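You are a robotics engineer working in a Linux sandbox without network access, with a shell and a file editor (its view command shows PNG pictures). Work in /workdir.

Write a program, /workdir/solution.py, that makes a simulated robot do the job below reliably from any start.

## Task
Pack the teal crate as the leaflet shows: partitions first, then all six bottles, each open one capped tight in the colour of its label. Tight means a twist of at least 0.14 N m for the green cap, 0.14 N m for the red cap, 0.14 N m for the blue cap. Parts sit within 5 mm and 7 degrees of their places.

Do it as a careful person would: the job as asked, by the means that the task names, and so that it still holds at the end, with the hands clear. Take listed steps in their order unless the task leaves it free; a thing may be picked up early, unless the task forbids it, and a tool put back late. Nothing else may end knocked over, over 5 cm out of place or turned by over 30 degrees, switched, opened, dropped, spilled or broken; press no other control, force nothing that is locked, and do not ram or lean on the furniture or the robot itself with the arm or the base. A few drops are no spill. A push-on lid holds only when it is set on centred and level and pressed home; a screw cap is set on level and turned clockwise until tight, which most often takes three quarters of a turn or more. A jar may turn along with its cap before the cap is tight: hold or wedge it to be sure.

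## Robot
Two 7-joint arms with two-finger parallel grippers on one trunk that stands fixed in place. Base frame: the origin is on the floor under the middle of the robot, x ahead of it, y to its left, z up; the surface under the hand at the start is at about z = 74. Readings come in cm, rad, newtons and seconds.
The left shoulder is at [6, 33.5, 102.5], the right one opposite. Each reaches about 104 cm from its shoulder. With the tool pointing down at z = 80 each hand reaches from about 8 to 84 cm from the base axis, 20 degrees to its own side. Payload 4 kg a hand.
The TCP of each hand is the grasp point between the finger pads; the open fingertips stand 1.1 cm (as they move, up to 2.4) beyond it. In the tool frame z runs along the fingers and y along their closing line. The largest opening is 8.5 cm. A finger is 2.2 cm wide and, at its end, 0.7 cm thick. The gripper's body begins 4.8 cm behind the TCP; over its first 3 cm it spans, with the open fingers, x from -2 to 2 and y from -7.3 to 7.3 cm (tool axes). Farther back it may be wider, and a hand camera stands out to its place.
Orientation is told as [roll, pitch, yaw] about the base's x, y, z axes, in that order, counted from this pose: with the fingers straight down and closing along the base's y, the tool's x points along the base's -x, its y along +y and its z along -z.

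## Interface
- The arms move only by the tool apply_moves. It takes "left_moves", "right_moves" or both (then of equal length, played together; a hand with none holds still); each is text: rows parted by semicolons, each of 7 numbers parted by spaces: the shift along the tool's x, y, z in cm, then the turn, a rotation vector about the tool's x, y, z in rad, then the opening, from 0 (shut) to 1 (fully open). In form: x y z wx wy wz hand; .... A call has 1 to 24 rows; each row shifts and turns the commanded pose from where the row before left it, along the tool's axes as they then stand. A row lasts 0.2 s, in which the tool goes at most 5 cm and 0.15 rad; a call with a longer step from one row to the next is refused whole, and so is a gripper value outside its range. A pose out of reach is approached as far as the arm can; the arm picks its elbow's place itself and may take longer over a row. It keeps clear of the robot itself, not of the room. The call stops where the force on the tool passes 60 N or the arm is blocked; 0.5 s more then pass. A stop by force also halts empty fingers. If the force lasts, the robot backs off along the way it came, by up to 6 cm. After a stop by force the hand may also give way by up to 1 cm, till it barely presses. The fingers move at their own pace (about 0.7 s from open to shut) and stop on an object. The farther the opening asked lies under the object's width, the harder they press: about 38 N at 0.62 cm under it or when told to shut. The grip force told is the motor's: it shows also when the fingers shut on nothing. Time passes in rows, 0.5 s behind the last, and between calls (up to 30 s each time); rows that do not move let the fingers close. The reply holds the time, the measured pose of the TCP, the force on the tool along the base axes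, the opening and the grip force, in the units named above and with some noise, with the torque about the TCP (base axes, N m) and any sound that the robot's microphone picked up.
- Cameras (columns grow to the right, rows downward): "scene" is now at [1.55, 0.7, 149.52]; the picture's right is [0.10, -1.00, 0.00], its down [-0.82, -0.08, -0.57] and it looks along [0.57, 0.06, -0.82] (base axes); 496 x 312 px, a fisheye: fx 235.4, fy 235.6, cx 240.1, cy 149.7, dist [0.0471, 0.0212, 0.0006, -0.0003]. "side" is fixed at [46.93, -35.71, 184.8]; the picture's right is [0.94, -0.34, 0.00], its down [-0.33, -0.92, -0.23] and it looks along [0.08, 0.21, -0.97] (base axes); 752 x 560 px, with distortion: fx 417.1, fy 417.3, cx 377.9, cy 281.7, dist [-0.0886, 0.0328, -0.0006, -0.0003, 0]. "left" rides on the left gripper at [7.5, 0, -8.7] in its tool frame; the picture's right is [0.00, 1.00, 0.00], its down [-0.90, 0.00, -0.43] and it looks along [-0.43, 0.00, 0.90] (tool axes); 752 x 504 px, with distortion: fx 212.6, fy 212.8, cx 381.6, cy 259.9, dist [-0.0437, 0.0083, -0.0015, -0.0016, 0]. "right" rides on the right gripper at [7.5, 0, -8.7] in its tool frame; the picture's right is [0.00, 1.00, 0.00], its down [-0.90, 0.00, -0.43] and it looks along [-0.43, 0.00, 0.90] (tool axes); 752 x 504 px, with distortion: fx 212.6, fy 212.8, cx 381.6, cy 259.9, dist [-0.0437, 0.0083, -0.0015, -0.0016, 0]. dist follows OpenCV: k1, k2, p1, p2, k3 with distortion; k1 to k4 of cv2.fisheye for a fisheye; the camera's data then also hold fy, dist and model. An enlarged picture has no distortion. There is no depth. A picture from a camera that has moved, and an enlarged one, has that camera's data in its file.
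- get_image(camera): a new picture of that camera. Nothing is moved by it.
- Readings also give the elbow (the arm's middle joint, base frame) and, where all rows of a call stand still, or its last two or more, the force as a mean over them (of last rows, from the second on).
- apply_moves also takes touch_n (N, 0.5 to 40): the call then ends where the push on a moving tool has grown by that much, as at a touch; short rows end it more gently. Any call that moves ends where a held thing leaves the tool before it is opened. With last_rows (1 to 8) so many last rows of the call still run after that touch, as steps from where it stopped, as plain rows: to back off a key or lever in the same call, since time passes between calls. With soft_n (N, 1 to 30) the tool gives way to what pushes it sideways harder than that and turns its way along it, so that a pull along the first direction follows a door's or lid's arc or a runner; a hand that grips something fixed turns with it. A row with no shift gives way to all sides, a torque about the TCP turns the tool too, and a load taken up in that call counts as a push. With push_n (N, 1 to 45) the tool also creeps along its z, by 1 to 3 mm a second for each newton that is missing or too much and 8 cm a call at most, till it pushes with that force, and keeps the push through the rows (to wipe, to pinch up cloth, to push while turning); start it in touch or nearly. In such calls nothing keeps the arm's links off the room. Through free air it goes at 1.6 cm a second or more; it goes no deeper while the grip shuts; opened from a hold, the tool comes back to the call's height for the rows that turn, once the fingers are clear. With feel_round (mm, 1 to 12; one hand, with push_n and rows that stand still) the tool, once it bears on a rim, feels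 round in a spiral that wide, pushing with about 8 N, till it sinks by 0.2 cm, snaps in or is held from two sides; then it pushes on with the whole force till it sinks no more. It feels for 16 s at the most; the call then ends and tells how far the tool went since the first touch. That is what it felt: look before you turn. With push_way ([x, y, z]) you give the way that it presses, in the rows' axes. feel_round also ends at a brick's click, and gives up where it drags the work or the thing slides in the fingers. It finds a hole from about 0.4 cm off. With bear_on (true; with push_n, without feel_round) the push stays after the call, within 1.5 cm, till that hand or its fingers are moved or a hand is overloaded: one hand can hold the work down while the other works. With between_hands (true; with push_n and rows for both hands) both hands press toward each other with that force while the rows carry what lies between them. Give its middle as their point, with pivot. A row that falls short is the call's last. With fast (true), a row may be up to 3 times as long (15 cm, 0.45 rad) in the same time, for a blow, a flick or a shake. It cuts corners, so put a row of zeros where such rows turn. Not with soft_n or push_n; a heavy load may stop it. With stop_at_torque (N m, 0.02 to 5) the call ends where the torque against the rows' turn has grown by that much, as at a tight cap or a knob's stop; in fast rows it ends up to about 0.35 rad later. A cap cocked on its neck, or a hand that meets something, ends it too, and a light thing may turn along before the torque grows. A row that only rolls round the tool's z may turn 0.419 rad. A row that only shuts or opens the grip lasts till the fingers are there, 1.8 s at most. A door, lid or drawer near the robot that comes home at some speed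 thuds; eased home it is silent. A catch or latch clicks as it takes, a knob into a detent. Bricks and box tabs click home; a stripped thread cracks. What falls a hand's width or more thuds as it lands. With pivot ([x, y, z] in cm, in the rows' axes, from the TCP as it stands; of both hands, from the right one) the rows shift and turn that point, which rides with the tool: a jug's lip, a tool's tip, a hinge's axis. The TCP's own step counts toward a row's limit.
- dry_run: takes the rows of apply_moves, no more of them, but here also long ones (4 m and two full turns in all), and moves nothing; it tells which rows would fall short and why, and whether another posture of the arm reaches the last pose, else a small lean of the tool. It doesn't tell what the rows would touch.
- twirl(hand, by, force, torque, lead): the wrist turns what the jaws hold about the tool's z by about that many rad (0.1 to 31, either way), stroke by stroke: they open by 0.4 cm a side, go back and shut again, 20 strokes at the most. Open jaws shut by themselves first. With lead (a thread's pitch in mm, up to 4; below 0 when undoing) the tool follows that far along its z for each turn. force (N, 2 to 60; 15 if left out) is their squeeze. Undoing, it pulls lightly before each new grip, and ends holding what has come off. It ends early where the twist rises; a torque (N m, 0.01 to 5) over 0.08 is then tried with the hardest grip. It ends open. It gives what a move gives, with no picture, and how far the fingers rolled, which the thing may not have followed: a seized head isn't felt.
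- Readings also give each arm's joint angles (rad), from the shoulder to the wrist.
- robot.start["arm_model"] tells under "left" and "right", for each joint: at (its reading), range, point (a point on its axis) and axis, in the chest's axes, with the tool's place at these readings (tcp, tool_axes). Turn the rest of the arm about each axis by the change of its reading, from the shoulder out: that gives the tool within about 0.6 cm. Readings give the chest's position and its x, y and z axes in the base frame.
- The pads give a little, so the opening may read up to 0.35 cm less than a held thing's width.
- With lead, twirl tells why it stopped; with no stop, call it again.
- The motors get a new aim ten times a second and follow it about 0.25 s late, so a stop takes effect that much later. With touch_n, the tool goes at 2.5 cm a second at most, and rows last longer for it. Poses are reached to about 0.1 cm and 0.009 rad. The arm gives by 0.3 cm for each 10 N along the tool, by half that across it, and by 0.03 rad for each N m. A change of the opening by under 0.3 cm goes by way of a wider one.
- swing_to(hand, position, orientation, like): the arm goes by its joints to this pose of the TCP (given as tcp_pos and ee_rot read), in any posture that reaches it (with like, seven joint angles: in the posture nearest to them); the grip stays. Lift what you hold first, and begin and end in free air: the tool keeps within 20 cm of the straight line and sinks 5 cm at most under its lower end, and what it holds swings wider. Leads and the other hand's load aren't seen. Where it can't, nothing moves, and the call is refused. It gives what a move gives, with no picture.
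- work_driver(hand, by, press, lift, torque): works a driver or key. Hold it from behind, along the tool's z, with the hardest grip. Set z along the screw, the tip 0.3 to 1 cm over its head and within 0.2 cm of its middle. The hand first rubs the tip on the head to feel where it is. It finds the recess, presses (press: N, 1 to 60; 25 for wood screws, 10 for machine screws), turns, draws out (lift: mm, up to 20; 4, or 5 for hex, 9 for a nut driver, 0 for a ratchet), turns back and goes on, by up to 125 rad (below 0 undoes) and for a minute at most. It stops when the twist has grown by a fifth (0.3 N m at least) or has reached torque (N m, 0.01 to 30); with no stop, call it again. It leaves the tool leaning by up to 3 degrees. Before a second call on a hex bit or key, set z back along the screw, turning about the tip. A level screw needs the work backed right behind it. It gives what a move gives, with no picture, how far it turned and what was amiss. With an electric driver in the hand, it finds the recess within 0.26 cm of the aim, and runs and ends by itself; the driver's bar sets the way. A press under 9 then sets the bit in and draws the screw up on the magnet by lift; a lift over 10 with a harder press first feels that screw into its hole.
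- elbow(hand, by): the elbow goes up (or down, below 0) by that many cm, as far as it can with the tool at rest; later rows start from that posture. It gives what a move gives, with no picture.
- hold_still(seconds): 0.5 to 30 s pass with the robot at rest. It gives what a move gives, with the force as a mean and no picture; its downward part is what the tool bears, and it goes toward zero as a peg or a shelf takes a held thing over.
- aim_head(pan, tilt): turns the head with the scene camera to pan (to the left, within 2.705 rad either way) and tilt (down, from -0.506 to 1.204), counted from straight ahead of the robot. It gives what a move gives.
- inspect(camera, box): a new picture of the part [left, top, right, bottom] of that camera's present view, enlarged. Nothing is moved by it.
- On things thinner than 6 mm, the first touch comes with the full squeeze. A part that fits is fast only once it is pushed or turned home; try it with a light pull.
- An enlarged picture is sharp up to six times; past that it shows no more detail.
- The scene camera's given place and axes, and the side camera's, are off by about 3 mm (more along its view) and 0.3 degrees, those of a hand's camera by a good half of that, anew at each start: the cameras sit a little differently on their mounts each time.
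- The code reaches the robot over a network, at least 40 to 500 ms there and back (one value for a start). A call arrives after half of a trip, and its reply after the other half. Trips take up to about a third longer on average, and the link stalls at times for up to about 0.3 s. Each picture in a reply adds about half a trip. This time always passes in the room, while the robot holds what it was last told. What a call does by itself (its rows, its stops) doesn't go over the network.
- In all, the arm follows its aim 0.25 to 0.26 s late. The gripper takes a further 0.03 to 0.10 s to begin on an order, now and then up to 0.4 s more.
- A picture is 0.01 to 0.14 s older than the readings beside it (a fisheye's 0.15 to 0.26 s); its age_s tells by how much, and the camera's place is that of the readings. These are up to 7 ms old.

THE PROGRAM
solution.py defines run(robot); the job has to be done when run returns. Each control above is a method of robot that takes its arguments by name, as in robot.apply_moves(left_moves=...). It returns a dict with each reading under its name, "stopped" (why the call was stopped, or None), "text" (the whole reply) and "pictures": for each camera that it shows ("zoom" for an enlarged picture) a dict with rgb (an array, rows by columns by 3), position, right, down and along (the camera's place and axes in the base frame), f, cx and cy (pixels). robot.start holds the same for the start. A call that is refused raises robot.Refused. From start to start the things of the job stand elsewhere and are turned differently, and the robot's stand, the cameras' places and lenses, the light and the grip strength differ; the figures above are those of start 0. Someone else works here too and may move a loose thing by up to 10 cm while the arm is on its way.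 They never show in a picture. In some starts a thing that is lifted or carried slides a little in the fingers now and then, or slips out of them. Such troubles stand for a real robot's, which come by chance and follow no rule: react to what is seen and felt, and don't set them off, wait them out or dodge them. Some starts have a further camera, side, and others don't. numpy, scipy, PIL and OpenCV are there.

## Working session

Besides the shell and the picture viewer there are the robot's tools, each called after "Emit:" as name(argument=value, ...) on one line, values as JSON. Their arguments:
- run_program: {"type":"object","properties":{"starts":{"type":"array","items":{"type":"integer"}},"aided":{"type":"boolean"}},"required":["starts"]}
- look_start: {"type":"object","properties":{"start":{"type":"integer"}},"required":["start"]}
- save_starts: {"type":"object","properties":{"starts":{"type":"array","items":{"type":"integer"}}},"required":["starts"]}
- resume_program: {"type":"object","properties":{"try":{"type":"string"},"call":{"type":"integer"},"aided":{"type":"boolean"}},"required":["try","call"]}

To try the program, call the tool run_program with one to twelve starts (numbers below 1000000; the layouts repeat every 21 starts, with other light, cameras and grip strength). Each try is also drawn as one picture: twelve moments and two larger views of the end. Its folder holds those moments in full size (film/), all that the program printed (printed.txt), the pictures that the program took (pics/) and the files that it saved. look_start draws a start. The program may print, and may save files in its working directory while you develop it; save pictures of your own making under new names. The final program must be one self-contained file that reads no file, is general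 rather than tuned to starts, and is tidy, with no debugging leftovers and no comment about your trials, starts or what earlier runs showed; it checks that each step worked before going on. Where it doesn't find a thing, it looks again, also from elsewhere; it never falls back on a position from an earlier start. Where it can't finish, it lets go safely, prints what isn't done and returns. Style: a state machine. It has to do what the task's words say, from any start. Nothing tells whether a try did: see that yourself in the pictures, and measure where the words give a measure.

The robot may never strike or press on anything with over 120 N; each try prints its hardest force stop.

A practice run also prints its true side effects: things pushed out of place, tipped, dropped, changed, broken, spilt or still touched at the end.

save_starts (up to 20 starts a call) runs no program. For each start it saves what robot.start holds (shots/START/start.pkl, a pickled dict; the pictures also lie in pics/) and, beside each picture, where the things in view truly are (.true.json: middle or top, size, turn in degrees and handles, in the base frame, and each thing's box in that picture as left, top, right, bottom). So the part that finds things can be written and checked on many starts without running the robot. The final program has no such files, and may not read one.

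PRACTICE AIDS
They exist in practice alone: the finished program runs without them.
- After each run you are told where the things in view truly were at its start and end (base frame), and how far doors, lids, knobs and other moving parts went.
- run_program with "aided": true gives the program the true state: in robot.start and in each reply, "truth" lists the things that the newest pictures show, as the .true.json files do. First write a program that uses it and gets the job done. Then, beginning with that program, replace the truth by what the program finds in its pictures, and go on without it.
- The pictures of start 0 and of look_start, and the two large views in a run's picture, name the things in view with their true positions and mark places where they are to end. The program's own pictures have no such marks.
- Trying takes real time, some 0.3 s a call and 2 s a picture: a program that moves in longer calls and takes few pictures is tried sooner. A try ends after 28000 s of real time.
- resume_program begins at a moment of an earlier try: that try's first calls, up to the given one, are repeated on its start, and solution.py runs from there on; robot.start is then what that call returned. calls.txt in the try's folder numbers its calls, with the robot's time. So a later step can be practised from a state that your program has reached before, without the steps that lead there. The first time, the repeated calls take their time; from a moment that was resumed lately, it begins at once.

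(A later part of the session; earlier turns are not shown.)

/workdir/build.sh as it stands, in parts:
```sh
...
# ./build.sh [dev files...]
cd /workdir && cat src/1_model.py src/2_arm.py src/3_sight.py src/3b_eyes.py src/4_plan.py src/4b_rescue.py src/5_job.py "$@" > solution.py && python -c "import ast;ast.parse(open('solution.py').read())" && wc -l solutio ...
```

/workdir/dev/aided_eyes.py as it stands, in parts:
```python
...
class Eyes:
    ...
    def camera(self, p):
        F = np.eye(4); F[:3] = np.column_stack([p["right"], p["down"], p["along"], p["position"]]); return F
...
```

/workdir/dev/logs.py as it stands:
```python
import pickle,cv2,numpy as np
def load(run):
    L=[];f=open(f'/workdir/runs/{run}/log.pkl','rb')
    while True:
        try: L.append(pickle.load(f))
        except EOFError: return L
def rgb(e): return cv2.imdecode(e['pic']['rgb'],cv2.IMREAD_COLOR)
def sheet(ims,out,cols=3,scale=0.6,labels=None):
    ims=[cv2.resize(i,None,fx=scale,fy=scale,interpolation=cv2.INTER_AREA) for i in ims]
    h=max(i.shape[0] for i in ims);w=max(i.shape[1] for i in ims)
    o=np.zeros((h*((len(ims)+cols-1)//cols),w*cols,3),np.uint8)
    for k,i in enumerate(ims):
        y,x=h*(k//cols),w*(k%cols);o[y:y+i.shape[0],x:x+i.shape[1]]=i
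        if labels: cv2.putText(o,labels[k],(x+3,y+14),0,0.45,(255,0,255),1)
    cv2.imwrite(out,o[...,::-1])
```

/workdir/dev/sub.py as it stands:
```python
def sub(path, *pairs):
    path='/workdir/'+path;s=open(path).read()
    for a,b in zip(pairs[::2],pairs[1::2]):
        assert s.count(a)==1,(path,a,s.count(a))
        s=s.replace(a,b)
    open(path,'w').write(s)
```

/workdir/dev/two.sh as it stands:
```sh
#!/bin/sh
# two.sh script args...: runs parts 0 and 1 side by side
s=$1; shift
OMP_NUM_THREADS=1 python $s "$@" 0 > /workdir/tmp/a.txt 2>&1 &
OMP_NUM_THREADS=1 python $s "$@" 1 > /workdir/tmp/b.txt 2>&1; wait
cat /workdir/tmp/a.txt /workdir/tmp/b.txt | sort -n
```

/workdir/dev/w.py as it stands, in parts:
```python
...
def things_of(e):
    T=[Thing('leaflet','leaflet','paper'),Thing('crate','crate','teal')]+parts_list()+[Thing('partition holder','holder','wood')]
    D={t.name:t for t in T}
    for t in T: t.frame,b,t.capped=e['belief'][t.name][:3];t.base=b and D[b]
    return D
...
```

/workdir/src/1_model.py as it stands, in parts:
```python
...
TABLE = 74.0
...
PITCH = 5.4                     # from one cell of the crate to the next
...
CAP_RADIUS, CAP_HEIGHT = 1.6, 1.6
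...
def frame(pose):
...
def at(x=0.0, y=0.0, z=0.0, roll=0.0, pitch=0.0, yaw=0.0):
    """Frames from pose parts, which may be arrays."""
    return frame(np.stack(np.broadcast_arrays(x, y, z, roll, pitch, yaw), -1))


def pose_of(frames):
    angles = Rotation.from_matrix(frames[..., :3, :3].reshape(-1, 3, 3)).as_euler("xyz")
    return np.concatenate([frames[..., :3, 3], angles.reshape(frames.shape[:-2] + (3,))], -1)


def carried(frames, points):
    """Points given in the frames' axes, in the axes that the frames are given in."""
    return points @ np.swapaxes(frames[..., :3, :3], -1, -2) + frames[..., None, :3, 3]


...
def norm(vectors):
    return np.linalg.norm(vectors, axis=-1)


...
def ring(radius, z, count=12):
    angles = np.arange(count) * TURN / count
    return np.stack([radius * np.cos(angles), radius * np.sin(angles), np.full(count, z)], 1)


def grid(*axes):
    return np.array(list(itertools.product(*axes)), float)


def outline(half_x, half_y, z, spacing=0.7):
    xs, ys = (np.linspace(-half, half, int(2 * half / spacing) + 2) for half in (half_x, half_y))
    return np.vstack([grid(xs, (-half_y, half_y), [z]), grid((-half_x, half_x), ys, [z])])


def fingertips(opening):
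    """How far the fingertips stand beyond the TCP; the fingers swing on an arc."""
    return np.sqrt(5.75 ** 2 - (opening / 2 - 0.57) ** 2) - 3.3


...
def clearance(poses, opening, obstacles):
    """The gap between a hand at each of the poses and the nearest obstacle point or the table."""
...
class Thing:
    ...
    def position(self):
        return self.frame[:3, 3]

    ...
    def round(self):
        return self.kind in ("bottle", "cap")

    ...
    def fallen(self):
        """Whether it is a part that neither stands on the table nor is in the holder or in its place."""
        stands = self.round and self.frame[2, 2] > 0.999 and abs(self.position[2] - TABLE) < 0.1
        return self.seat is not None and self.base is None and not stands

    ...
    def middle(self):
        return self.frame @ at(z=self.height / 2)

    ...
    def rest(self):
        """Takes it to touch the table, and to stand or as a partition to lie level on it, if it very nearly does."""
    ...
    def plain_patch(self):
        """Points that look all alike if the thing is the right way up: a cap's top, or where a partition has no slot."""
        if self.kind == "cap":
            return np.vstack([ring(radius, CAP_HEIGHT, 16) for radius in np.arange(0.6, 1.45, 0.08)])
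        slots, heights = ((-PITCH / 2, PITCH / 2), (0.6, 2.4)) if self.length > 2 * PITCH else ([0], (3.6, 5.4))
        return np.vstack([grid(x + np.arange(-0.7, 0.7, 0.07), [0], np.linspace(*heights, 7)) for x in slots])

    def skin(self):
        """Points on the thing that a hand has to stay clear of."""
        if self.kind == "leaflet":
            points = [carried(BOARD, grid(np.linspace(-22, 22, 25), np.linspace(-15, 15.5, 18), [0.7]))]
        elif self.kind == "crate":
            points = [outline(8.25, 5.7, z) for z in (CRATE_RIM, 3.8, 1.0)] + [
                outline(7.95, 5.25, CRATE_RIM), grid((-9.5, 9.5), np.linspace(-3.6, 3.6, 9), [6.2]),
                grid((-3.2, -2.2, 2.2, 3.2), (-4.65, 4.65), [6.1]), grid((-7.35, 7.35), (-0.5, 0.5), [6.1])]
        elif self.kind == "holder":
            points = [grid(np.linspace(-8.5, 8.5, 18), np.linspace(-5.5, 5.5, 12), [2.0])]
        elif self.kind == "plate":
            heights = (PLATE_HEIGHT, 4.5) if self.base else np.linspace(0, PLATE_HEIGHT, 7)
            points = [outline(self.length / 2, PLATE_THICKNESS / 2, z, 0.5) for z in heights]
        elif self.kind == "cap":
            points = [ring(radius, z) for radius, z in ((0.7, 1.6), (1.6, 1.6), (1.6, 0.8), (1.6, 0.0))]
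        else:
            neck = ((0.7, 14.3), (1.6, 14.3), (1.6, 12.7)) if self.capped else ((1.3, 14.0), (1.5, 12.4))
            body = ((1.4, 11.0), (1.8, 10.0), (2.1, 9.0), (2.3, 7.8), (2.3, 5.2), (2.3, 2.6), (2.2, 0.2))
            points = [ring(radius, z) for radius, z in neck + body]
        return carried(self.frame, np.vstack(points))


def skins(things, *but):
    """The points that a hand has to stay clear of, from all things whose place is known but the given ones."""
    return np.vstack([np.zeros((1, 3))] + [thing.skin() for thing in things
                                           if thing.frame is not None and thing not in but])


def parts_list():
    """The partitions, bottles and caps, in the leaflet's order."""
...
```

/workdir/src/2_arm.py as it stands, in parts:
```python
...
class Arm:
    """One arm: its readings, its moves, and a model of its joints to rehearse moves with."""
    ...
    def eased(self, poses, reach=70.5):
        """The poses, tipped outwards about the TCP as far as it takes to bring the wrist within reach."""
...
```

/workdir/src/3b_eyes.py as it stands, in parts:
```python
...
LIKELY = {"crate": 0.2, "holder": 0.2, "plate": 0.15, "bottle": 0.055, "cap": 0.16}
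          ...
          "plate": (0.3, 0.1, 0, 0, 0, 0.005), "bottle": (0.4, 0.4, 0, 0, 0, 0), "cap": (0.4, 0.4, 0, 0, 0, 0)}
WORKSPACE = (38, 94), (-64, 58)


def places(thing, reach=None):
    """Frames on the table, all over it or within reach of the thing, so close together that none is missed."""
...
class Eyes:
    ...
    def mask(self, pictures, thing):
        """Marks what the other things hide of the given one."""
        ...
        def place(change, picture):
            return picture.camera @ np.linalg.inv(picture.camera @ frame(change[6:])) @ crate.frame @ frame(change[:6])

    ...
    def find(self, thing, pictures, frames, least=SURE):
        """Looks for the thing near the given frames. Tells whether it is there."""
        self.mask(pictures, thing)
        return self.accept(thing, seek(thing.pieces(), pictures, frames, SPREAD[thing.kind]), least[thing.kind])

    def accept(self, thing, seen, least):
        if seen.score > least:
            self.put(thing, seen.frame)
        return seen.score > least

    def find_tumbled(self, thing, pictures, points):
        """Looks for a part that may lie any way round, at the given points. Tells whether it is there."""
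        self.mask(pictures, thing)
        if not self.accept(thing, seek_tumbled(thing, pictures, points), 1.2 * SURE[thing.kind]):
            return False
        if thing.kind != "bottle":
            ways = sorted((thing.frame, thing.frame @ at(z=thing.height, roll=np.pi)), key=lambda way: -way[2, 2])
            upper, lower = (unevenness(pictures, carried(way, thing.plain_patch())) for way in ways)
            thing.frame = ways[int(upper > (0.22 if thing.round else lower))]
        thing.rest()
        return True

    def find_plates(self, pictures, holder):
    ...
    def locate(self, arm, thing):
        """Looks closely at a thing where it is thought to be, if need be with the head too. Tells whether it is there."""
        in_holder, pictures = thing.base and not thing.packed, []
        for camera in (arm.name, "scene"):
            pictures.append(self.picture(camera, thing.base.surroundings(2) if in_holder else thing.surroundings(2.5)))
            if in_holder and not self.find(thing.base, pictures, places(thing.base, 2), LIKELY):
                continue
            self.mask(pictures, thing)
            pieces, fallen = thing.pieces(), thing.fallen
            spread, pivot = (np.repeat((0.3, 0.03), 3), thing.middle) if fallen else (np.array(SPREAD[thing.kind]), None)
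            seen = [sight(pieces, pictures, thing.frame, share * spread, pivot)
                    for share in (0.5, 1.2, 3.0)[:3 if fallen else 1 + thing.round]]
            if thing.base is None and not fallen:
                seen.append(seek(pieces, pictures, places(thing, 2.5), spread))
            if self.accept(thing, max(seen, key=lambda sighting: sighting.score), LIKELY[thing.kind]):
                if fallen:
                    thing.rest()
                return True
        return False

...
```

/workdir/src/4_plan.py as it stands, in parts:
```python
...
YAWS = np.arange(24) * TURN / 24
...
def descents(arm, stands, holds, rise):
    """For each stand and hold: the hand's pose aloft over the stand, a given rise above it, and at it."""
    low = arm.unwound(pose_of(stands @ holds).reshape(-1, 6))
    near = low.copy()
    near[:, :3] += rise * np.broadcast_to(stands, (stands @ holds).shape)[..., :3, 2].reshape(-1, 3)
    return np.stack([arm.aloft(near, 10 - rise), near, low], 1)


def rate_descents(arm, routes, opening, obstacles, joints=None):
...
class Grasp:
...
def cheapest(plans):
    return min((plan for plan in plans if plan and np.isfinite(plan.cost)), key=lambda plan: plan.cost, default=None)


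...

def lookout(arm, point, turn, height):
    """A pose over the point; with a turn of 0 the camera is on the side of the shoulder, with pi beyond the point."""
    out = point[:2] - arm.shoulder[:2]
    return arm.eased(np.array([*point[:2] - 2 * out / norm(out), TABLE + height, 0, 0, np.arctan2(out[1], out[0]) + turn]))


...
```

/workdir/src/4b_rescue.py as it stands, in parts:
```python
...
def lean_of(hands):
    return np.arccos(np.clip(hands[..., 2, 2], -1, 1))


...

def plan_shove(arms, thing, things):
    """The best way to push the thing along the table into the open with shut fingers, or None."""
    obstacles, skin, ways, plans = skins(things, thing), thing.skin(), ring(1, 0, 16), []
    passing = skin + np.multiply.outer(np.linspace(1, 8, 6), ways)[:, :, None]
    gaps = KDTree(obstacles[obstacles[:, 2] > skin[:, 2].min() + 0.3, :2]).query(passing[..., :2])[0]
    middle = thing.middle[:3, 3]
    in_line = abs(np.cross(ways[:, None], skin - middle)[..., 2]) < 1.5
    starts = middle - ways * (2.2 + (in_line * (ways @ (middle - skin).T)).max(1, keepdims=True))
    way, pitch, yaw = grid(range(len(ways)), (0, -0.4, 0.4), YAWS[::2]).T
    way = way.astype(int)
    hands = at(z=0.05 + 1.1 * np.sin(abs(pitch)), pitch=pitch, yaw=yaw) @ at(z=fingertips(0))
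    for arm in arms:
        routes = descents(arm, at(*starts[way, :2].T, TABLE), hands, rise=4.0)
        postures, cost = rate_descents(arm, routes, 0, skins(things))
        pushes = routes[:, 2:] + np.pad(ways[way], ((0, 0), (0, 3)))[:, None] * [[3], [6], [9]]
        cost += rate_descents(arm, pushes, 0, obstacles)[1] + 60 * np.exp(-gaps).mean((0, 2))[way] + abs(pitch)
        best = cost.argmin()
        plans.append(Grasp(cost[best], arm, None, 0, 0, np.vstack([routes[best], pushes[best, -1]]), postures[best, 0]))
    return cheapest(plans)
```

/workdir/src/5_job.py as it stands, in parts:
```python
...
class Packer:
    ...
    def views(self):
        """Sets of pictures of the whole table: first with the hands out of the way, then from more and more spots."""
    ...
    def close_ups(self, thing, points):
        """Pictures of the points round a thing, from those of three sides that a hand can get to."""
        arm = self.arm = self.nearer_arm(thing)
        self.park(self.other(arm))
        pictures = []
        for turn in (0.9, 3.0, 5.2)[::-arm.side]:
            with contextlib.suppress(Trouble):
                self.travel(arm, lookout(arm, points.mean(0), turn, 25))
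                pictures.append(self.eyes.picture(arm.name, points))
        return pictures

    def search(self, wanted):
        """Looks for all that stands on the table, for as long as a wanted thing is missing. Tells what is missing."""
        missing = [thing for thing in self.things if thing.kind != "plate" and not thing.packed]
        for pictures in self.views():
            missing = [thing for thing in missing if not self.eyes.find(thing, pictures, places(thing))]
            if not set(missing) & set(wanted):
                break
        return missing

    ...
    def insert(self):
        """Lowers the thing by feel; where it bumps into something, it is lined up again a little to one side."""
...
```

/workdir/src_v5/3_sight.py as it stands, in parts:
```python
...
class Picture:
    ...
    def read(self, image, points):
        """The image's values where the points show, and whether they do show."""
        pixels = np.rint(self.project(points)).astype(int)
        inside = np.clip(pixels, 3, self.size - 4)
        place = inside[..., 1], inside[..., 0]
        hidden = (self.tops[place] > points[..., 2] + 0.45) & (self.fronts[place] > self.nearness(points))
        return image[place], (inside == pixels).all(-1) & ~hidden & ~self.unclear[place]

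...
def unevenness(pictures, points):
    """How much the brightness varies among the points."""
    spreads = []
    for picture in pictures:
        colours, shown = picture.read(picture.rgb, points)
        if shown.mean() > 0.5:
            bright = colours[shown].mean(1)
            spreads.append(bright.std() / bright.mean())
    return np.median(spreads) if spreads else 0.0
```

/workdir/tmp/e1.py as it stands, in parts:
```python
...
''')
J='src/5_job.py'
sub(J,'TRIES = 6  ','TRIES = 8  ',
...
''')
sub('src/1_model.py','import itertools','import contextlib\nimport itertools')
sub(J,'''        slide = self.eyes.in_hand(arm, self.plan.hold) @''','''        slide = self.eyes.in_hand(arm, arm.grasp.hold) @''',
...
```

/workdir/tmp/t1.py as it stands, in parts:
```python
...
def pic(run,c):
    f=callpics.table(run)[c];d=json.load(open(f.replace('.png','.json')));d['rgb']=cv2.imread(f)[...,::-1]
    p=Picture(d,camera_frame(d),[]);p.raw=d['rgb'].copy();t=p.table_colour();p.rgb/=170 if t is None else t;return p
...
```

```bash
cd /workdir; cat > tmp/t3.py <<'EOF'
import sys;sys.path.insert(0,'/workdir/dev')
from w import *
E=pickle.load(open('/workdir/tmp/fallen.pkl','rb'))
ks=[k for k,c in enumerate(E) if c['name'].endswith('partition')]
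print([(k,E[k]['true']['tilt'],round(E[k]['true']['centre'][2]-74,1)) for k in ks])
logs.sheet([cv2.resize(logs.rgb(x),(480,320)) for k in (0,9,17) for x in E[k]['near'][:3]],'tmp/a.png',3,1.0)
EOF
python tmp/t3.py
```

```text
[(0, 90, 0.1), (1, 5, 3.6), (2, 0, 3.6), (9, 44, 3.9), (10, 90, 0.1), (16, 0, 5.0), (17, 0, 3.6), (18, 23, 5.3), (24, 95, 1.7), (25, 4, 3.6), (26, 90, 0.1), (32, 99, 4.7), (33, 6, 3.6), (34, 0, 3.6), (41, 3, 3.6), (42, 0, 3.6), (43, 0, 3.6), (49, 15, 2.9), (50, 0, 3.6), (51, 132, 3.8), (57, 6, 3.6), (58, 48, 6.1), (59, 0, 3.0)]
```

View /workdir/tmp/a.png

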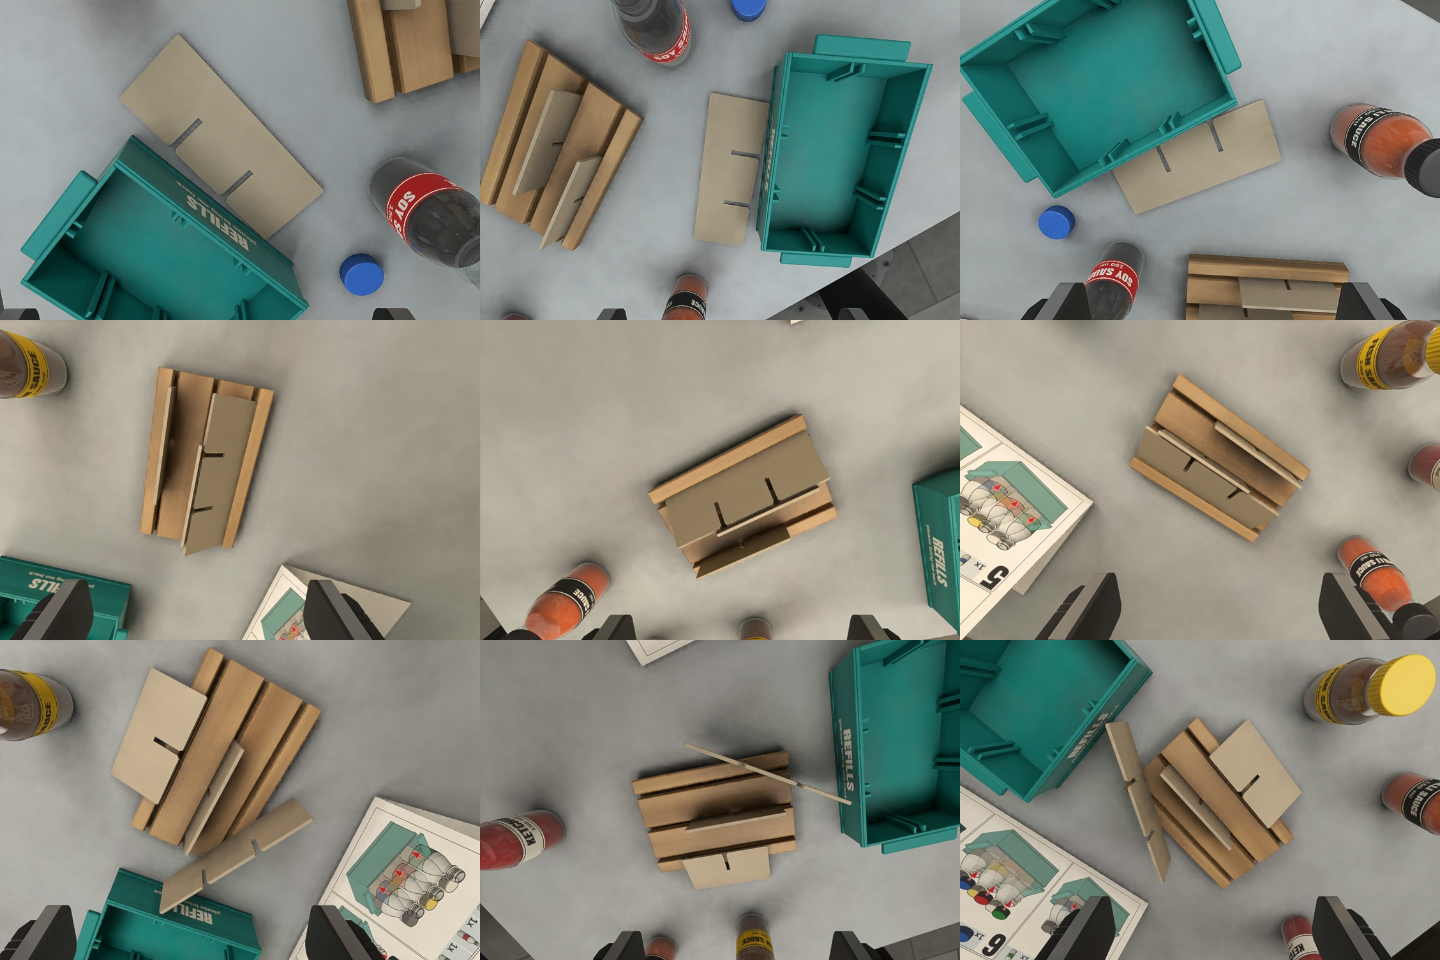

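```bash
cd /workdir; cat > tmp/t4.py <<'EOF'
import sys;sys.path.insert(0,'/workdir/dev')
from w import *
E=pickle.load(open('/workdir/tmp/fallen.pkl','rb'))
B={}
for f in glob.glob('/workdir/tmp/b_fallen_*.pkl'): B.update(pickle.load(open(f,'rb')))
for k in (9,17):
    c=E[k];e=c['near'][0];T=things_of(e);th=T[c['name']];th.base=None;th.frame=B[k][1];th.rest()
    print(k,c['run'],th.middle[:3,3],pose_of(th.frame)[3:])
    for t in T.values():
        if t.frame is not None and norm(t.position[:2]-th.position[:2])<22: print('   ',t.name,pose_of(t.frame),t.base and t.base.name)
    print([(t['name'],t['centre'],t['tilt']) for t in e['seen'] if 'parti' in t['name']])
EOF
python tmp/t4.py
```

```text
9 020_start85 [67.35 28.05 77.77] [-2.33 -0.   -1.36]
    long partition [65.22 27.6  79.83 -2.33 -0.   -1.36] None
    first short partition [65.85 26.24 74.6   0.    0.   -1.36] partition holder
    second short partition [61.32 28.97 74.6   0.    0.   -1.36] partition holder
    fish sauce bottle [47.91 30.76 74.    0.    0.    0.  ] None
    chilli sauce bottle [60.31 48.72 74.    0.    0.    0.  ] None
    partition holder [65.35 28.15 74.    0.    0.   -1.36] None
[('long partition', [67.3, 28.0, 77.9], 44), ('short partition', [61.2, 29.3, 77.6], 0), ('short partition', [65.5, 26.1, 77.6], 6), ('partition holder', [65.3, 28.1, 75.0], 0)]
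17 020_start86 [62.45 19.39 75.57] [-2.06  0.    1.33]
    crate [67.91 -2.03 74.    0.    0.   -0.18] None
    first short partition [65.02 18.77 76.99 -2.06  0.    1.33] None
    second short partition [68.42 15.87 74.6   0.    0.   -1.8 ] partition holder
    ketchup bottle [75.87 37.83 74.    0.    0.    0.  ] None
    fish sauce bottle [52.49 20.2  74.    0.    0.    0.  ] None
    chilli sauce bottle [54.36 34.19 74.    0.    0.    0.  ] None
    partition holder [68.86 17.8  74.    0.    0.   -1.8 ] None
[('long partition', [71.2, 11.2, 79.0], 0), ('short partition', [62.5, 19.4, 75.5], 118), ('short partition', [68.4, 15.9, 77.6], 0), ('partition holder', [68.9, 17.8, 75.0], 0)]
```

```bash
cd /workdir; cat >> tmp/t4.py <<'EOF'
    st=pickle.load(open(f"/workdir/runs/{c['run']}/start.pkl",'rb'));arms=[Arm(None,h,dict(st)) for h in('left','right')]
    thing,things=th,list(T.values())
    obstacles, skin, ways, plans = skins(things, thing), thing.skin(), ring(1, 0, 16), []
    middle = thing.middle[:3, 3]
    in_line = abs(np.cross(ways[:, None], skin - middle)[..., 2]) < 1.5
    starts = middle - ways * (2.2 + (in_line * (ways @ (middle - skin).T)).max(1, keepdims=True))
    way, pitch, yaw = grid(range(len(ways)), (0, -0.4, 0.4), YAWS[::2]).T
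    way = way.astype(int)
    hands = at(z=0.05 + 1.1 * np.sin(abs(pitch)), pitch=pitch, yaw=yaw) @ at(z=fingertips(0))
    arm=arms[0]
    routes = descents(arm, at(*starts[way, :2].T, TABLE), hands, rise=4.0)
    a=rate_descents(arm, routes, 0, skins(things))[1]
    pushes = routes[:, 2:] + np.pad(ways[way], ((0, 0), (0, 3)))[:, None] * [[3], [6], [9]]
    b=rate_descents(arm, pushes, 0, obstacles)[1]
    print(a.reshape(16,-1).min(1));print(b.reshape(16,-1).min(1));print(clearance(pushes[:,0],0,obstacles).reshape(16,-1).max(1));print(clearance(pushes[:,2],0,obstacles).reshape(16,-1).max(1))
EOF
python tmp/t4.py | grep -v "^  "
```

```text
9 020_start85 [67.35 28.05 77.77] [-2.33 -0.   -1.36]
[('long partition', [67.3, 28.0, 77.9], 44), ('short partition', [61.2, 29.3, 77.6], 0), ('short partition', [65.5, 26.1, 77.6], 6), ('partition holder', [65.3, 28.1, 75.0], 0)]
[ inf  inf  inf  inf 0.81 0.81  inf  inf 3.98 5.3  3.85 4.56 1.87  inf  inf  inf]
[inf inf inf inf inf inf inf inf inf inf inf inf inf inf inf inf]
[-0.55 -0.58 -0.58 -0.86 -0.49 -0.35 -0.46 -0.48 -0.45 -0.38 -0.49 -0.49 -0.36 -0.36 -0.52 -0.59]
[-0.12 -0.   -0.36 -0.38 -0.37 -0.44 -0.53 -0.71 -0.92 -1.05 -0.83 -0.52 -0.44 -0.4  -0.49 -0.39]
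17 020_start86 [62.45 19.39 75.57] [-2.06  0.    1.33]
[('long partition', [71.2, 11.2, 79.0], 0), ('short partition', [62.5, 19.4, 75.5], 118), ('short partition', [68.4, 15.9, 77.6], 0), ('partition holder', [68.9, 17.8, 75.0], 0)]
[1.46 1.09 0.81 0.81  inf  inf  inf  inf  inf  inf  inf  inf 0.81 0.81 1.65 0.81]
[inf inf inf inf inf inf inf inf inf inf inf inf inf inf inf inf]
[ 0.55  0.55  0.55  0.48 -0.26 -0.44 -0.33 -0.39 -0.35 -0.42 -0.39 -0.26  0.55  0.55  0.55  0.55]
[-0.5  -0.36 -0.38  0.    0.19  0.49  0.55  0.55  0.55  0.55  0.39  0.09 -0.2  -0.33 -0.33 -0.35]
```

```bash
cd /workdir; cp -r src src_v6; cat > tmp/e.py <<'EOF'
import sys;sys.path.insert(0,'/workdir/dev')
from sub import sub
s=open('/workdir/src/4b_rescue.py').read()
s=s[:s.index('def plan_shove')]+'''def plan_shove(arms, thing, things):
    """The best way to push the thing into the open with shut fingers, along the table or over the holder, or None."""
    obstacles, skin, plans = skins(things, thing), thing.skin(), []
    heading, aside, level = grid(pose_of(thing.frame)[5] + YAWS[::2], (0, -1.2, 1.2), (0.05, 2.4)).T
    lines = at(*thing.middle[:2, 3], TABLE + level, yaw=heading) @ at(y=aside)
    ahead, across, above = np.moveaxis(carried(np.linalg.inv(lines), skin), 2, 0)
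    struck = (abs(across) < 0.9) & (above > 0.1)
    lines = (lines @ at(x=np.where(struck, ahead, 0).min(1) - 2.2))[struck.any(1)]
    passing = skin + np.multiply.outer(np.linspace(1, 8, 6), lines[:, :3, 0])[:, :, None]
    gaps = KDTree(obstacles[obstacles[:, 2] > skin[:, 2].min() + 0.3, :2]).query(passing[..., :2])[0]
    line, pitch, yaw = grid(range(len(lines)), (0, -0.4, 0.4), YAWS[::3]).T
    line = line.astype(int)
    hands = at(z=1.1 * np.sin(abs(pitch)), pitch=pitch, yaw=yaw) @ at(z=fingertips(0))
    for arm in arms:
        routes = descents(arm, lines[line], hands, rise=4.0)
        postures, cost = rate_descents(arm, routes, 0, skins(things))
        pushes = routes[:, 2:] + np.pad(lines[line, :3, 0], ((0, 0), (0, 3)))[:, None] * [[2], [6]]
        cost += rate_descents(arm, pushes, 0, obstacles)[1] + 60 * np.exp(-gaps).mean((0, 2))[line] + abs(pitch)
        best = cost.argmin()
        plans.append(Grasp(cost[best], arm, None, 0, 0, np.vstack([routes[best], pushes[best, -1]]), postures[best, 0]))
    return cheapest(plans)
'''
open('/workdir/src/4b_rescue.py','w').write(s)
EOF
python tmp/e.py; time dev/two.sh dev/b_rescue.py 0 9 17 | cut -c1-220
```

```text
 0 long  [59.9  5.7 74.2] tilt  90 cpu  0.2 NONE picks 0 drag left 13.5 [50.04  9.44 76.47  0.    0.    1.32] [ 5.81 -1.48] crate [55.77 -3.03 74.  ]
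 9 long  [67.4 28.1 77.8] tilt  47 cpu  1.0 NONE picks 0 drag left 35.0 [62.15 36.97 79.06  0.    0.4   0.74] [ 4.03 -4.44] crate [55.7   3.64 74.  ]
17 first [62.4 19.4 75.6] tilt 118 cpu  0.0 NONE picks 0 drag left 11.6 [63.53 11.47 78.82  0.    0.    2.64] [-1.7   5.76] crate [67.91 -2.03 74.  ]
real	0m19.040s
user	0m31.255s
sys	0m1.123s
```

```bash
cd /workdir; cat > tmp/e.py <<'EOF'
import sys;sys.path.insert(0,'/workdir/dev')
from sub import sub
sub('src/4b_rescue.py',
'''    heading, aside, level = grid(pose_of(thing.frame)[5] + YAWS[::2], (0, -1.2, 1.2), (0.05, 2.4)).T
    lines = at(*thing.middle[:2, 3], TABLE + level, yaw=heading) @ at(y=aside)
''','''    skew, aside, level = grid(YAWS[::2], (0, -1.2, 1.2), (0.05, 2.4)).T
    lines = at(*thing.middle[:2, 3], TABLE + level, yaw=pose_of(thing.frame)[5] + skew) @ at(y=aside)
''',
'''    lines = (lines @ at(x=np.where(struck, ahead, 0).min(1) - 2.2))[struck.any(1)]
    passing = skin + np.multiply.outer(np.linspace(1, 8, 6), lines[:, :3, 0])[:, :, None]
    gaps = KDTree(obstacles[obstacles[:, 2] > skin[:, 2].min() + 0.3, :2]).query(passing[..., :2])[0]
    line, pitch, yaw = grid(range(len(lines)), (0, -0.4, 0.4), YAWS[::3]).T
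''','''    lines = lines @ at(x=np.where(struck, ahead, 0).min(1) - 2.2)
    gaps = KDTree(obstacles).query(skin + np.multiply.outer(np.linspace(1, 8, 6), lines[:, :3, 0])[:, :, None])[0]
    line_cost = 80 * np.exp(-gaps).mean((0, 2)) + 3 * abs(np.sin(skew)) + abs(aside) + level
    line, pitch, yaw = grid(np.flatnonzero(struck.any(1)), (0, -0.4, 0.4), YAWS[::3]).T
''',
'''[1] + 60 * np.exp(-gaps).mean((0, 2))[line] + abs(pitch)''','''[1] + line_cost[line] + abs(pitch)''')
sub('src/1_model.py','''np.linspace(-5.5, 5.5, 12), [2.0])]''','''np.linspace(-5.5, 5.5, 12), [2.0]), outline(8.5, 5.5, 0.6)]''')
EOF
python tmp/e.py; time dev/two.sh dev/b_rescue.py 0 9 17 | cut -c1-220
```

```text
 0 long  [59.9  5.7 74.2] tilt  90 cpu  0.3 NONE picks 0 drag left 15.2 [67.03 -1.29 76.47  0.    0.    0.8 ] [-4.29  4.19] crate [55.77 -3.03 74.  ]
 9 long  [67.4 28.1 77.8] tilt  47 cpu  1.3 NONE picks 0 drag left 26.3 [62.15 36.97 79.06  0.    0.4   0.74] [ 4.03 -4.44] crate [55.7   3.64 74.  ]
17 first [62.4 19.4 75.6] tilt 118 cpu  0.0 NONE picks 0 drag left 15.7 [67.95 25.17 78.82  0.    0.    3.95] [-4.14 -4.35] crate [67.91 -2.03 74.  ]
real	0m23.094s
user	0m36.411s
sys	0m1.205s
```

```bash
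cd /workdir; for r in runs/021_* runs/023_*; do awk '/^ *[0-9]+\.[0-9] c[0-9]+ /{st=$3} st=="find_fallen" && /see#/' $r/log.txt; done | sed -E 's/ +see#[0-9]+ //; s/(long|first short|second short) partition/plate/; s/ sauce//; s/\[[^]]*\] t/t/; s/=.* n[0-9]+//; s/ err \[ *([-0-9.]+) +([-0-9.]+) +([-0-9.]+) *\]/ e \1 \2 \3/; s/ yaw [-0-9.]+//; s/ \(old\)//; s/ bottle//' | awk '{printf "%s | ", $0} END {print ""}' | cut -c1-7000
```

```text
plate: ok 0.70 t91 e 0.01 -0.01 0.16 TILT 90 | plate: ok 0.68 t90 e 0.05 0.01 0.07 TILT 90 | plate: ok 0.74 t95 e -0.02 -0.04 0.04 TILT 84 | plate: ok 0.74 t85 e -0.02 -0.05 0.04 TILT 84 | plate: ok 0.72 t85 e 0.04 0.06 0.04 TILT 84 | plate: ok 0.73 t95 e 0.01 -0. 0.01 TILT 84 | plate: ok 0.63 t88 e -0.06 -0.05 0.17 TILT 90 | plate: ok 0.73 t90 e -0. -0.05 0.18 TILT 90 | plate: ok 0.61 t88 e -0.07 -0.03 0.12 TILT 90 | plate: ok 0.70 t90 e -0.04 -0.06 0.12 TILT 90 | plate: ok 0.66 t81 e -0.04 -0.08 0.17 TILT 81 | plate: ok 0.74 t98 e 0. 0. 0.07 TILT 81 | plate: ok 0.64 t92 e -0.08 -0.06 0.2 TILT 90 | plate: ok 0.72 t90 e -0.01 -0.03 0.08 TILT 90 | plate: ok 0.67 t91 e -0.13 -0.03 0.22 TILT 90 | plate: ok 0.73 t91 e -0.01 -0.04 0.09 TILT 90 | plate: ok 0.66 t89 e -0.22 0. 0.25 TILT 90 | plate: ok 0.71 t91 e -0.04 -0. 0.08 TILT 90 | ketchup: ok 0.19 t82 e -0.22 3.74 0.12 TILT 90 | ketchup: ok 0.21 t80 e -0.14 0.04 0.2 TILT 90 | ketchup: ok 0.50 t0 e 0.06 0.01 -0.24 | ketchup: ok 0.22 t0 e -0.03 0.03 -0.11 | fish: ok 0.58 t0 e -0.04 0.05 -0.11 | fish: ok 0.35 t0 e -0.06 0.05 -0.1 | chilli: ok 0.44 t91 e -0.02 0.04 -0. TILT 90 | chilli: ok 0.42 t88 e 0.01 0.11 -0.14 TILT 90 | chilli: ok 0.41 t91 e 0.03 -0.04 -0.14 TILT 90 | chilli: ok 0.40 t88 e -0. 0.03 -0.15 TILT 90 | plate: NO 0.16 t102 e 3.04 40. 7.54 TILT 36 | plate: NO 0.16 t131 e 14.79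 38.53 -0.99 TILT 36 | plate: NO 0.30 t29 e -2.28 37.25 -0.1 TILT 36 | plate: NO 0.30 t129 e -20.8 45.51 11.03 TILT 36 | plate: NO 0.31 t64 e -3.68 -11.59 8.76 TILT 36 | plate: NO 0.33 t148 e 0.26 0.79 -0.11 TILT 36 | plate: NO 0.34 t43 e -1.08 4.75 10.26 TILT 36 | plate: ok 0.43 t136 e -0.21 -0.39 1.82 TILT 36 | plate: ok 0.57 t36 e -0.03 0.05 -0.08 TILT 36 | green cap: ok 0.67 t4 e -0.06 -0. -0.06 | green cap: ok 0.77 t179 e 0. 0.05 -0.09 | red cap: ok 0.65 t151 e -0.11 -0.02 0.11 TILT 180 | red cap: ok 0.68 t0 e -0.04 -0.04 0.24 TILT 180 | red cap: ok 0.69 t156 e -0.11 0.05 0.14 TILT 180 | red cap: ok 0.68 t0 e -0.05 0. 0.2 TILT 180 | red cap: ok 0.78 t4 e 0.07 0. -0.15 | red cap: ok 0.67 t179 e -0.04 0.01 -0.04 | ketchup: ok 0.48 t0 e 0.05 -0.01 -0.14 | ketchup: ok 0.27 t0 e -0.01 -0.01 -0.11 | fish: ok 0.50 t0 e 0. 0.01 -0.13 | fish: ok 0.35 t0 e 0.01 -0.03 -0.07 | chilli: ok 0.41 t1 e -0.2 0.03 0.36 | chilli: ok 0.28 t0 e 0. -0.02 -0.07 | plate: ok 0.37 t82 e -3.59 -0.2 3.63 | plate: ok 0.59 t179 e 0.06 0.05 -0.05 | plate: NO 0.12 t124 e -41.38 30.83 9.95 TILT 44 | plate: NO 0.14 t159 e -9.69 4.27 9.29 TILT 44 | plate: NO 0.28 t24 e -11.32 3.32 13.65 TILT 44 | plate: ok 0.38 t123 e -2.28 0.35 4.13 TILT 44 | plate: ok 0.66 t46 e 0.02 0.02 -0.12 TILT 44 | plate: NO 0.18 t75 e -37.31 31.62 9.28 TILT 36 | plate: NO 0.13 t10 e -12.77 7.63 8.09 TILT 36 | plate: NO 0.20 t81 e -19.74 21.68 5.48 TILT 36 | plate: NO 0.17 t45 e 4.54 29.45 6.44 TILT 36 | plate: NO 0.17 t87 e -1.07 30.01 10.92 TILT 36 | plate: NO 0.25 t135 e 10.21 -7.25 11.05 TILT 36 | plate: ok 0.42 t86 e -4.1 5.18 11.92 TILT 36 | plate: ok 0.62 t38 e 0.03 -0.06 -0.17 TILT 36 | plate: NO 0.13 t86 e -12.1 0.74 8.38 TILT 27 | plate: NO 0.20 t135 e -11.43 6.52 7.61 TILT 27 | plate: NO 0.24 t82 e -10.67 9.54 10.07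 TILT 27 | plate: NO 0.35 t142 e -1.26 -0.2 2.44 TILT 27 | plate: NO 0.25 t41 e -0.25 -1.48 1.49 TILT 27 | plate: NO 0.28 t3 e -0.35 -0.11 0.61 TILT 27 | plate: ok 0.52 t95 e -4.58 5.33 13. TILT 27 | plate: NO 0.24 t138 e 4.66 15.78 20.82 TILT 27 | plate: ok 0.45 t86 e -3.61 5. 10.2 TILT 27 | plate: ok 0.40 t150 e -0.14 0.02 0.54 TILT 27 | plate: NO 0.20 t88 e -0.25 -3.89 1.41 TILT 21 | plate: NO 0.20 t124 e -13.05 6.59 8.32 TILT 21 | plate: NO 0.21 t22 e -19.74 21.02 3.39 TILT 21 | plate: NO 0.33 t87 e -2.01 -4.68 3.56 TILT 21 | plate: NO 0.26 t123 e -2.34 -9.42 4.04 TILT 21 | plate: NO 0.29 t14 e -0.35 0.15 -0.39 TILT 21 | plate: ok 0.50 t76 e -3. 2.92 8.38 TILT 21 | plate: ok 0.68 t21 e -0.03 -0.03 -0.07 TILT 21 | green cap: ok 0.66 t164 e 0.17 -0.04 -0.23 TILT 180 | green cap: ok 0.52 t180 e 0.02 -0.03 -0.05 TILT 180 | green cap: ok 0.73 t89 e 0.14 0.06 -0.18 TILT 90 | green cap: ok 0.59 t91 e 0. 0.01 -0.01 TILT 90 | green cap: ok 0.76 t92 e 0.17 0.07 -0.2 TILT 90 | green cap: ok 0.70 t89 e 0.01 0. 0.03 TILT 90 | green cap: ok 0.76 t90 e 0.13 0.07 -0.16 TILT 90 | green cap: ok 0.65 t89 e 0.01 0. 0. TILT 90 | red cap: ok 0.73 t175 e 0.17 -0.05 -0.27 | red cap: ok 0.71 t1 e 0.01 -0.05 -0. | blue cap: ok 0.75 t14 e 0.22 -0.03 -0.22 | blue cap: ok 0.76 t0 e -0.06 -0.08 0.11 | plate: ok 0.64 t91 e 0.26 0.34 -0.01 TILT 90 | plate: ok 0.74 t89 e 0.04 -0.01 0.01 TILT 90 | plate: ok 0.59 t91 e 0.12 0.15 0.02 TILT 90 | plate: ok 0.72 t92 e -0.01 -0.04 0.04 TILT 90 | plate: ok 0.59 t89 e 0.06 0.2 0. TILT 90 | plate: ok 0.68 t89 e -0. -0.03 0.14 TILT 90 | plate: ok 0.62 t91 e 0.13 0.23 0.01 TILT 90 | plate: ok 0.73 t91 e -0.03 0.03 0.06 TILT 90 | plate: ok 0.62 t90 e 0.2 0.33 -0.11 TILT 90 | plate: ok 0.73 t89 e -0.02 0.03 0.08 TILT 90 | ketchup: ok 0.45 t1 e 0.06 -0.06 -0.23 |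 ketchup: ok 0.25 t0 e -0.06 0.02 -0.11 | fish: ok 0.43 t87 e -0.05 -0.13 0.15 TILT 90 | fish: ok 0.47 t88 e 0.01 -0.03 -0.19 TILT 90 | fish: ok 0.52 t0 e 0.13 0.17 -0.34 | fish: ok 0.36 t0 e 0.01 0.02 -0.07 | chilli: ok 0.39 t92 e -0.05 -0.1 -0.15 TILT 90 | chilli: ok 0.38 t88 e -0.04 0.02 -0.18 TILT 90 | plate: ok 0.36 t43 e -0.68 1.57 1.92 TILT 81 | plate: ok 0.79 t82 e -0.04 0.04 0.02 TILT 81 | plate: NO 0.29 t142 e -1.41 2.38 2.15 TILT 81 | plate: ok 0.55 t103 e -0.15 0.51 0.9 TILT 81 | plate: ok 0.78 t99 e 0.01 0.08 -0. TILT 81 | plate: ok 0.37 t42 e -0.65 1.5 2.04 TILT 81 | plate: ok 0.79 t98 e 0.01 -0.01 -0.01 TILT 81 | plate: ok 0.38 t139 e -0.51 1.54 2.06 TILT 81 | plate: ok 0.76 t98 e 0.02 0.03 -0. TILT 81 | plate: ok 0.65 t90 e 0.01 0.02 0.24 TILT 90 | plate: ok 0.69 t91 e 0.01 0.01 0.15 TILT 90 | plate: ok 0.79 t90 e 0.08 -0.04 -0.07 TILT 90 | plate: ok 0.61 t89 e 0.03 -0.03 0.1 TILT 90 | plate: ok 0.79 t90 e -0.01 0.03 -0.05 TILT 90 | plate: ok 0.62 t89 e -0.04 -0.01 0.11 TILT 90 | plate: ok 0.69 t89 e 0. -0.05 0.01 TILT 90 | plate: ok 0.67 t89 e 0.02 -0.01 0.07 TILT 90 | plate: ok 0.62 t119 e -0.07 -0.04 0.06 TILT 60 | plate: ok 0.78 t120 e -0.07 -0.02 -0.02 TILT 60 | plate: ok 0.63 t120 e -0.04 -0.04 0.02 TILT 60 | plate: ok 0.77 t120 e -0.08 -0.02 -0.06 TILT 60 | plate: ok 0.62 t119 e -0. -0.02 -0.03 TILT 60 | plate: ok 0.78 t60 e -0.03 -0.02 0. TILT 60 | plate: ok 0.61 t125 e -0.09 -0.03 0.05 TILT 60 | plate: ok 0.78 t60 e -0.02 -0.02 0.02 TILT 60 | ketchup: ok 0.37 t0 e 0.13 -0.08 -0.25 | ketchup: ok 0.23 t0 e 0. -0.01 -0.14 | fish: ok 0.50 t1 e 0.03 0.02 -0.09 | fish: ok 0.36 t0 e 0.02 0.02 -0.08 | chilli: ok 0.35 t0 e 0.18 -0.1 -0.3 | chilli: ok 0.27 t0 e -0.03 -0.04 -0.11 | plate: NO 0.23 t149 e -27.28 58.51 11.55 TILT 19 | plate: ok 0.50 t18 e 0.26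 0.17 0.42 TILT 19 | plate: ok 0.82 t19 e 0.04 0.01 -0.09 TILT 19 | plate: ok 0.61 t10 e 0.05 -0.01 -0.26 TILT 11 | plate: ok 0.75 t11 e -0.02 0.05 0.07 TILT 11 | plate: ok 0.64 t91 e -0.32 0.04 0.35 TILT 90 | plate: ok 0.73 t90 e -0.02 0.
```

```bash
cd /workdir; cat > tmp/e.py <<'EOF'
import sys;sys.path.insert(0,'/workdir/dev')
from sub import sub
sub('src/1_model.py',
'''        """Points that look all alike if the thing is the right way up: a cap's top, or where a partition has no slot."""
        if self.kind == "cap":
            return np.vstack([ring(radius, CAP_HEIGHT, 16) for radius in np.arange(0.6, 1.45, 0.08)])
        slots, heights = ((-PITCH / 2, PITCH / 2), (0.6, 2.4)) if self.length > 2 * PITCH else ([0], (3.6, 5.4))
        return np.vstack([grid(x + np.arange(-0.7, 0.7, 0.07), [0], np.linspace(*heights, 7)) for x in slots])
''','''        """Points that look all alike if the thing is the right way up: a cap's top, or across from the slots.

        Those of a partition come as a row of upright strokes for each slot.
        """
        if self.kind == "cap":
            return np.vstack([ring(radius, CAP_HEIGHT, 16) for radius in np.arange(0.6, 1.45, 0.08)])
        slots, heights = ((-PITCH / 2, PITCH / 2), (0.8, 2.4)) if self.length > 2 * PITCH else ([0], (3.6, 5.2))
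        strokes = grid(np.linspace(-0.7, 0.7, 21), [0], np.linspace(*heights, 7)).reshape(21, 7, 3)
        return np.array([strokes + (x, 0, 0) for x in slots])
''')
sub('src/3_sight.py',
'''    return np.median(spreads) if spreads else 0.0
''','''    return np.median(spreads) if spreads else 0.0


def slottedness(pictures, plate, place):
    """How clearly slots show where the partition has none if it lies as the frame says."""
    total = 0.0
    for picture in pictures:
        ray = picture.camera[:3, 3] - place[:3, 3]
        for strokes in plate.plain_patch():
            colours, shown = picture.read(picture.rgb, carried(place, strokes))
            if shown.mean() > 0.7:
                row = colours.mean(1)
                trend = np.linspace(row[:4].mean(0), row[-4:].mean(0), len(row))
                total += min(norm(row - trend).std() / row.mean(), 0.2) * abs(ray @ place[:3, 1]) / norm(ray)
    return total
''')
sub('src/3b_eyes.py',
'''        if thing.kind != "bottle":
            ways = sorted((thing.frame, thing.frame @ at(z=thing.height, roll=np.pi)), key=lambda way: -way[2, 2])
            upper, lower = (unevenness(pictures, carried(way, thing.plain_patch())) for way in ways)
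            thing.frame = ways[int(upper > (0.22 if thing.round else lower))]
''','''        ways = sorted((thing.frame, thing.frame @ at(z=thing.height, roll=np.pi)), key=lambda way: -way[2, 2])
        if thing.kind == "cap":
            thing.frame = ways[int(unevenness(pictures, carried(ways[0], thing.plain_patch())) > 0.22)]
        elif thing.kind == "plate":
            thing.frame = min(ways, key=lambda way: slottedness(pictures, thing, way))
''',
'''            if self.accept(thing, max(seen, key=lambda sighting: sighting.score), LIKELY[thing.kind]):
''','''            least = SEATED if thing.kind == "plate" and thing.packed else LIKELY[thing.kind]
            if self.accept(thing, max(seen, key=lambda sighting: sighting.score), least):
''',
'''WORKSPACE = (38, 94), (-64, 58)
''','''SEATED = 0.42                   # the least score with which a partition counts as down in the crate
WORKSPACE = (38, 94), (-64, 58)
''')
sub('src/4_plan.py',
'''def lookout(arm, point, turn, height):
    """A pose over the point; with a turn of 0 the camera is on the side of the shoulder, with pi beyond the point."""
    out = point[:2] - arm.shoulder[:2]
    return arm.eased(np.array([*point[:2] - 2 * out / norm(out), TABLE + height, 0, 0, np.arctan2(out[1], out[0]) + turn]))
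''','''def lookout(arm, point, turn, height, back=0.0):
    """A pose over the point; with a turn of 0 the camera is on the side of the shoulder, with pi beyond the point."""
    out = point[:2] - arm.shoulder[:2]
    yaw = np.arctan2(out[1], out[0]) + turn
    spot = point[:2] - 2 * out / norm(out) - back * np.array([np.cos(yaw), np.sin(yaw)])
    return arm.eased(np.array([*spot, TABLE + height, 0, 0, yaw]))
''')
sub('src/5_job.py',
'''lookout(arm, points.mean(0), turn, 25))''','''lookout(arm, points.mean(0), turn, 25, back=5))''',
'''        for pictures in self.views():
            if self.eyes.find_tumbled(thing, pictures, everywhere):
''','''        for pictures in self.views():
            if thing.kind == "bottle" and self.eyes.find(thing, pictures, places(thing)):
                return self.choose_part
            if self.eyes.find_tumbled(thing, pictures, everywhere):
''')
EOF
python tmp/e.py; cat > tmp/t5.py <<'EOF'
import sys;sys.path.insert(0,'/workdir/dev');sys.path.insert(0,'/workdir/tmp')
from t1 import *
part=int(sys.argv[1])
if part==0:
    th={t.name:t for t in parts_list()}['first short partition'];pics=[pic('025_start151',c) for c in (120,122,124)]
    F=frame([66.17,11.73,79.6,3.14,0,-0.59]);print('151',[round(slottedness(pics,th,w),4) for w in (F@at(z=6,roll=np.pi),F)])
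# all confirmed plates of runs 021 and 023
for run in sorted(os.path.basename(d) for d in glob.glob('/workdir/runs/02[13]_*'))[part::2]:
    L=logs.load(run)
    for i in range(3,len(L)):
        if L[i]['tag']=='approach' and L[i-1]['tag']=='find_fallen' and L[i]['name'].endswith('partition'):
            T=things_of(L[i]);th=T[L[i]['name']];pics=[picture(e) for e in L[i-3:i]];mask(pics,T,th)
            ways=(th.frame,th.frame@at(z=6,roll=np.pi))
            print(run,i,th.name[:5],f'tilt {np.degrees(lean_of(th.frame)):.0f}',[round(float(slottedness(pics,th,w)),4) for w in ways],flush=True)
EOF
dev/two.sh tmp/t5.py
```

```text
021_start105 110 first tilt 90 [0.0075, 0.5817]
021_start105 126 first tilt 90 [0.0082, 0.5818]
021_start105 43 long  tilt 90 [0.0133, 1.16]
021_start105 77 first tilt 85 [0.0066, 0.5814]
021_start105 93 first tilt 85 [0.0066, 0.581]
021_start106 40 long  tilt 82 [0.0162, 1.1624]
021_start106 56 long  tilt 90 [0.0138, 1.1639]
021_start106 74 long  tilt 90 [0.0168, 1.1636]
021_start106 90 long  tilt 90 [0.0147, 1.1634]
021_start108 47 long  tilt 36 [0.0108, 0.3524]
021_start111 40 long  tilt 1 [0.0261, 0.0709]
021_start112 113 long  tilt 21 [0.016, 0.1368]
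021_start112 43 long  tilt 46 [0.0095, 0.7271]
021_start112 65 long  tilt 38 [0.0142, 0.1373]
021_start112 91 long  tilt 30 [0.0226, 0.2523]
021_start114 103 first tilt 89 [0.006, 0.579]
021_start114 119 first tilt 89 [0.0056, 0.5792]
021_start114 40 long  tilt 90 [0.011, 1.1437]
021_start114 71 first tilt 88 [0.0054, 0.5801]
021_start114 87 first tilt 89 [0.0058, 0.5785]
023_start127 43 long  tilt 89 [0.0116, 1.1453]
023_start127 62 long  tilt 89 [0.0108, 1.1453]
023_start129 106 first tilt 90 [0.0076, 0.5806]
023_start129 122 first tilt 90 [0.0109, 0.5802]
023_start129 41 long  tilt 19 [0.0147, 0.2572]
023_start129 62 long  tilt 11 [0.0256, 0.2129]
023_start132 100 long  tilt 90 [0.0122, 1.0539]
023_start132 43 long  tilt 33 [0.0146, 0.1314]
023_start132 62 long  tilt 90 [0.0122, 1.0551]
023_start132 81 long  tilt 90 [0.012, 1.0537]
023_start133 43 long  tilt 38 [0.0224, 0.0532]
023_start133 76 first tilt 91 [0.005, 0.5726]
023_start135 40 long  tilt 90 [0.0155, 1.1694]
023_start135 56 long  tilt 90 [0.0125, 1.1694]
023_start135 72 long  tilt 90 [0.0124, 1.1693]
023_start135 88 long  tilt 90 [0.0154, 1.1694]
151 [np.float64(0.005), np.float64(0.0532)]
```

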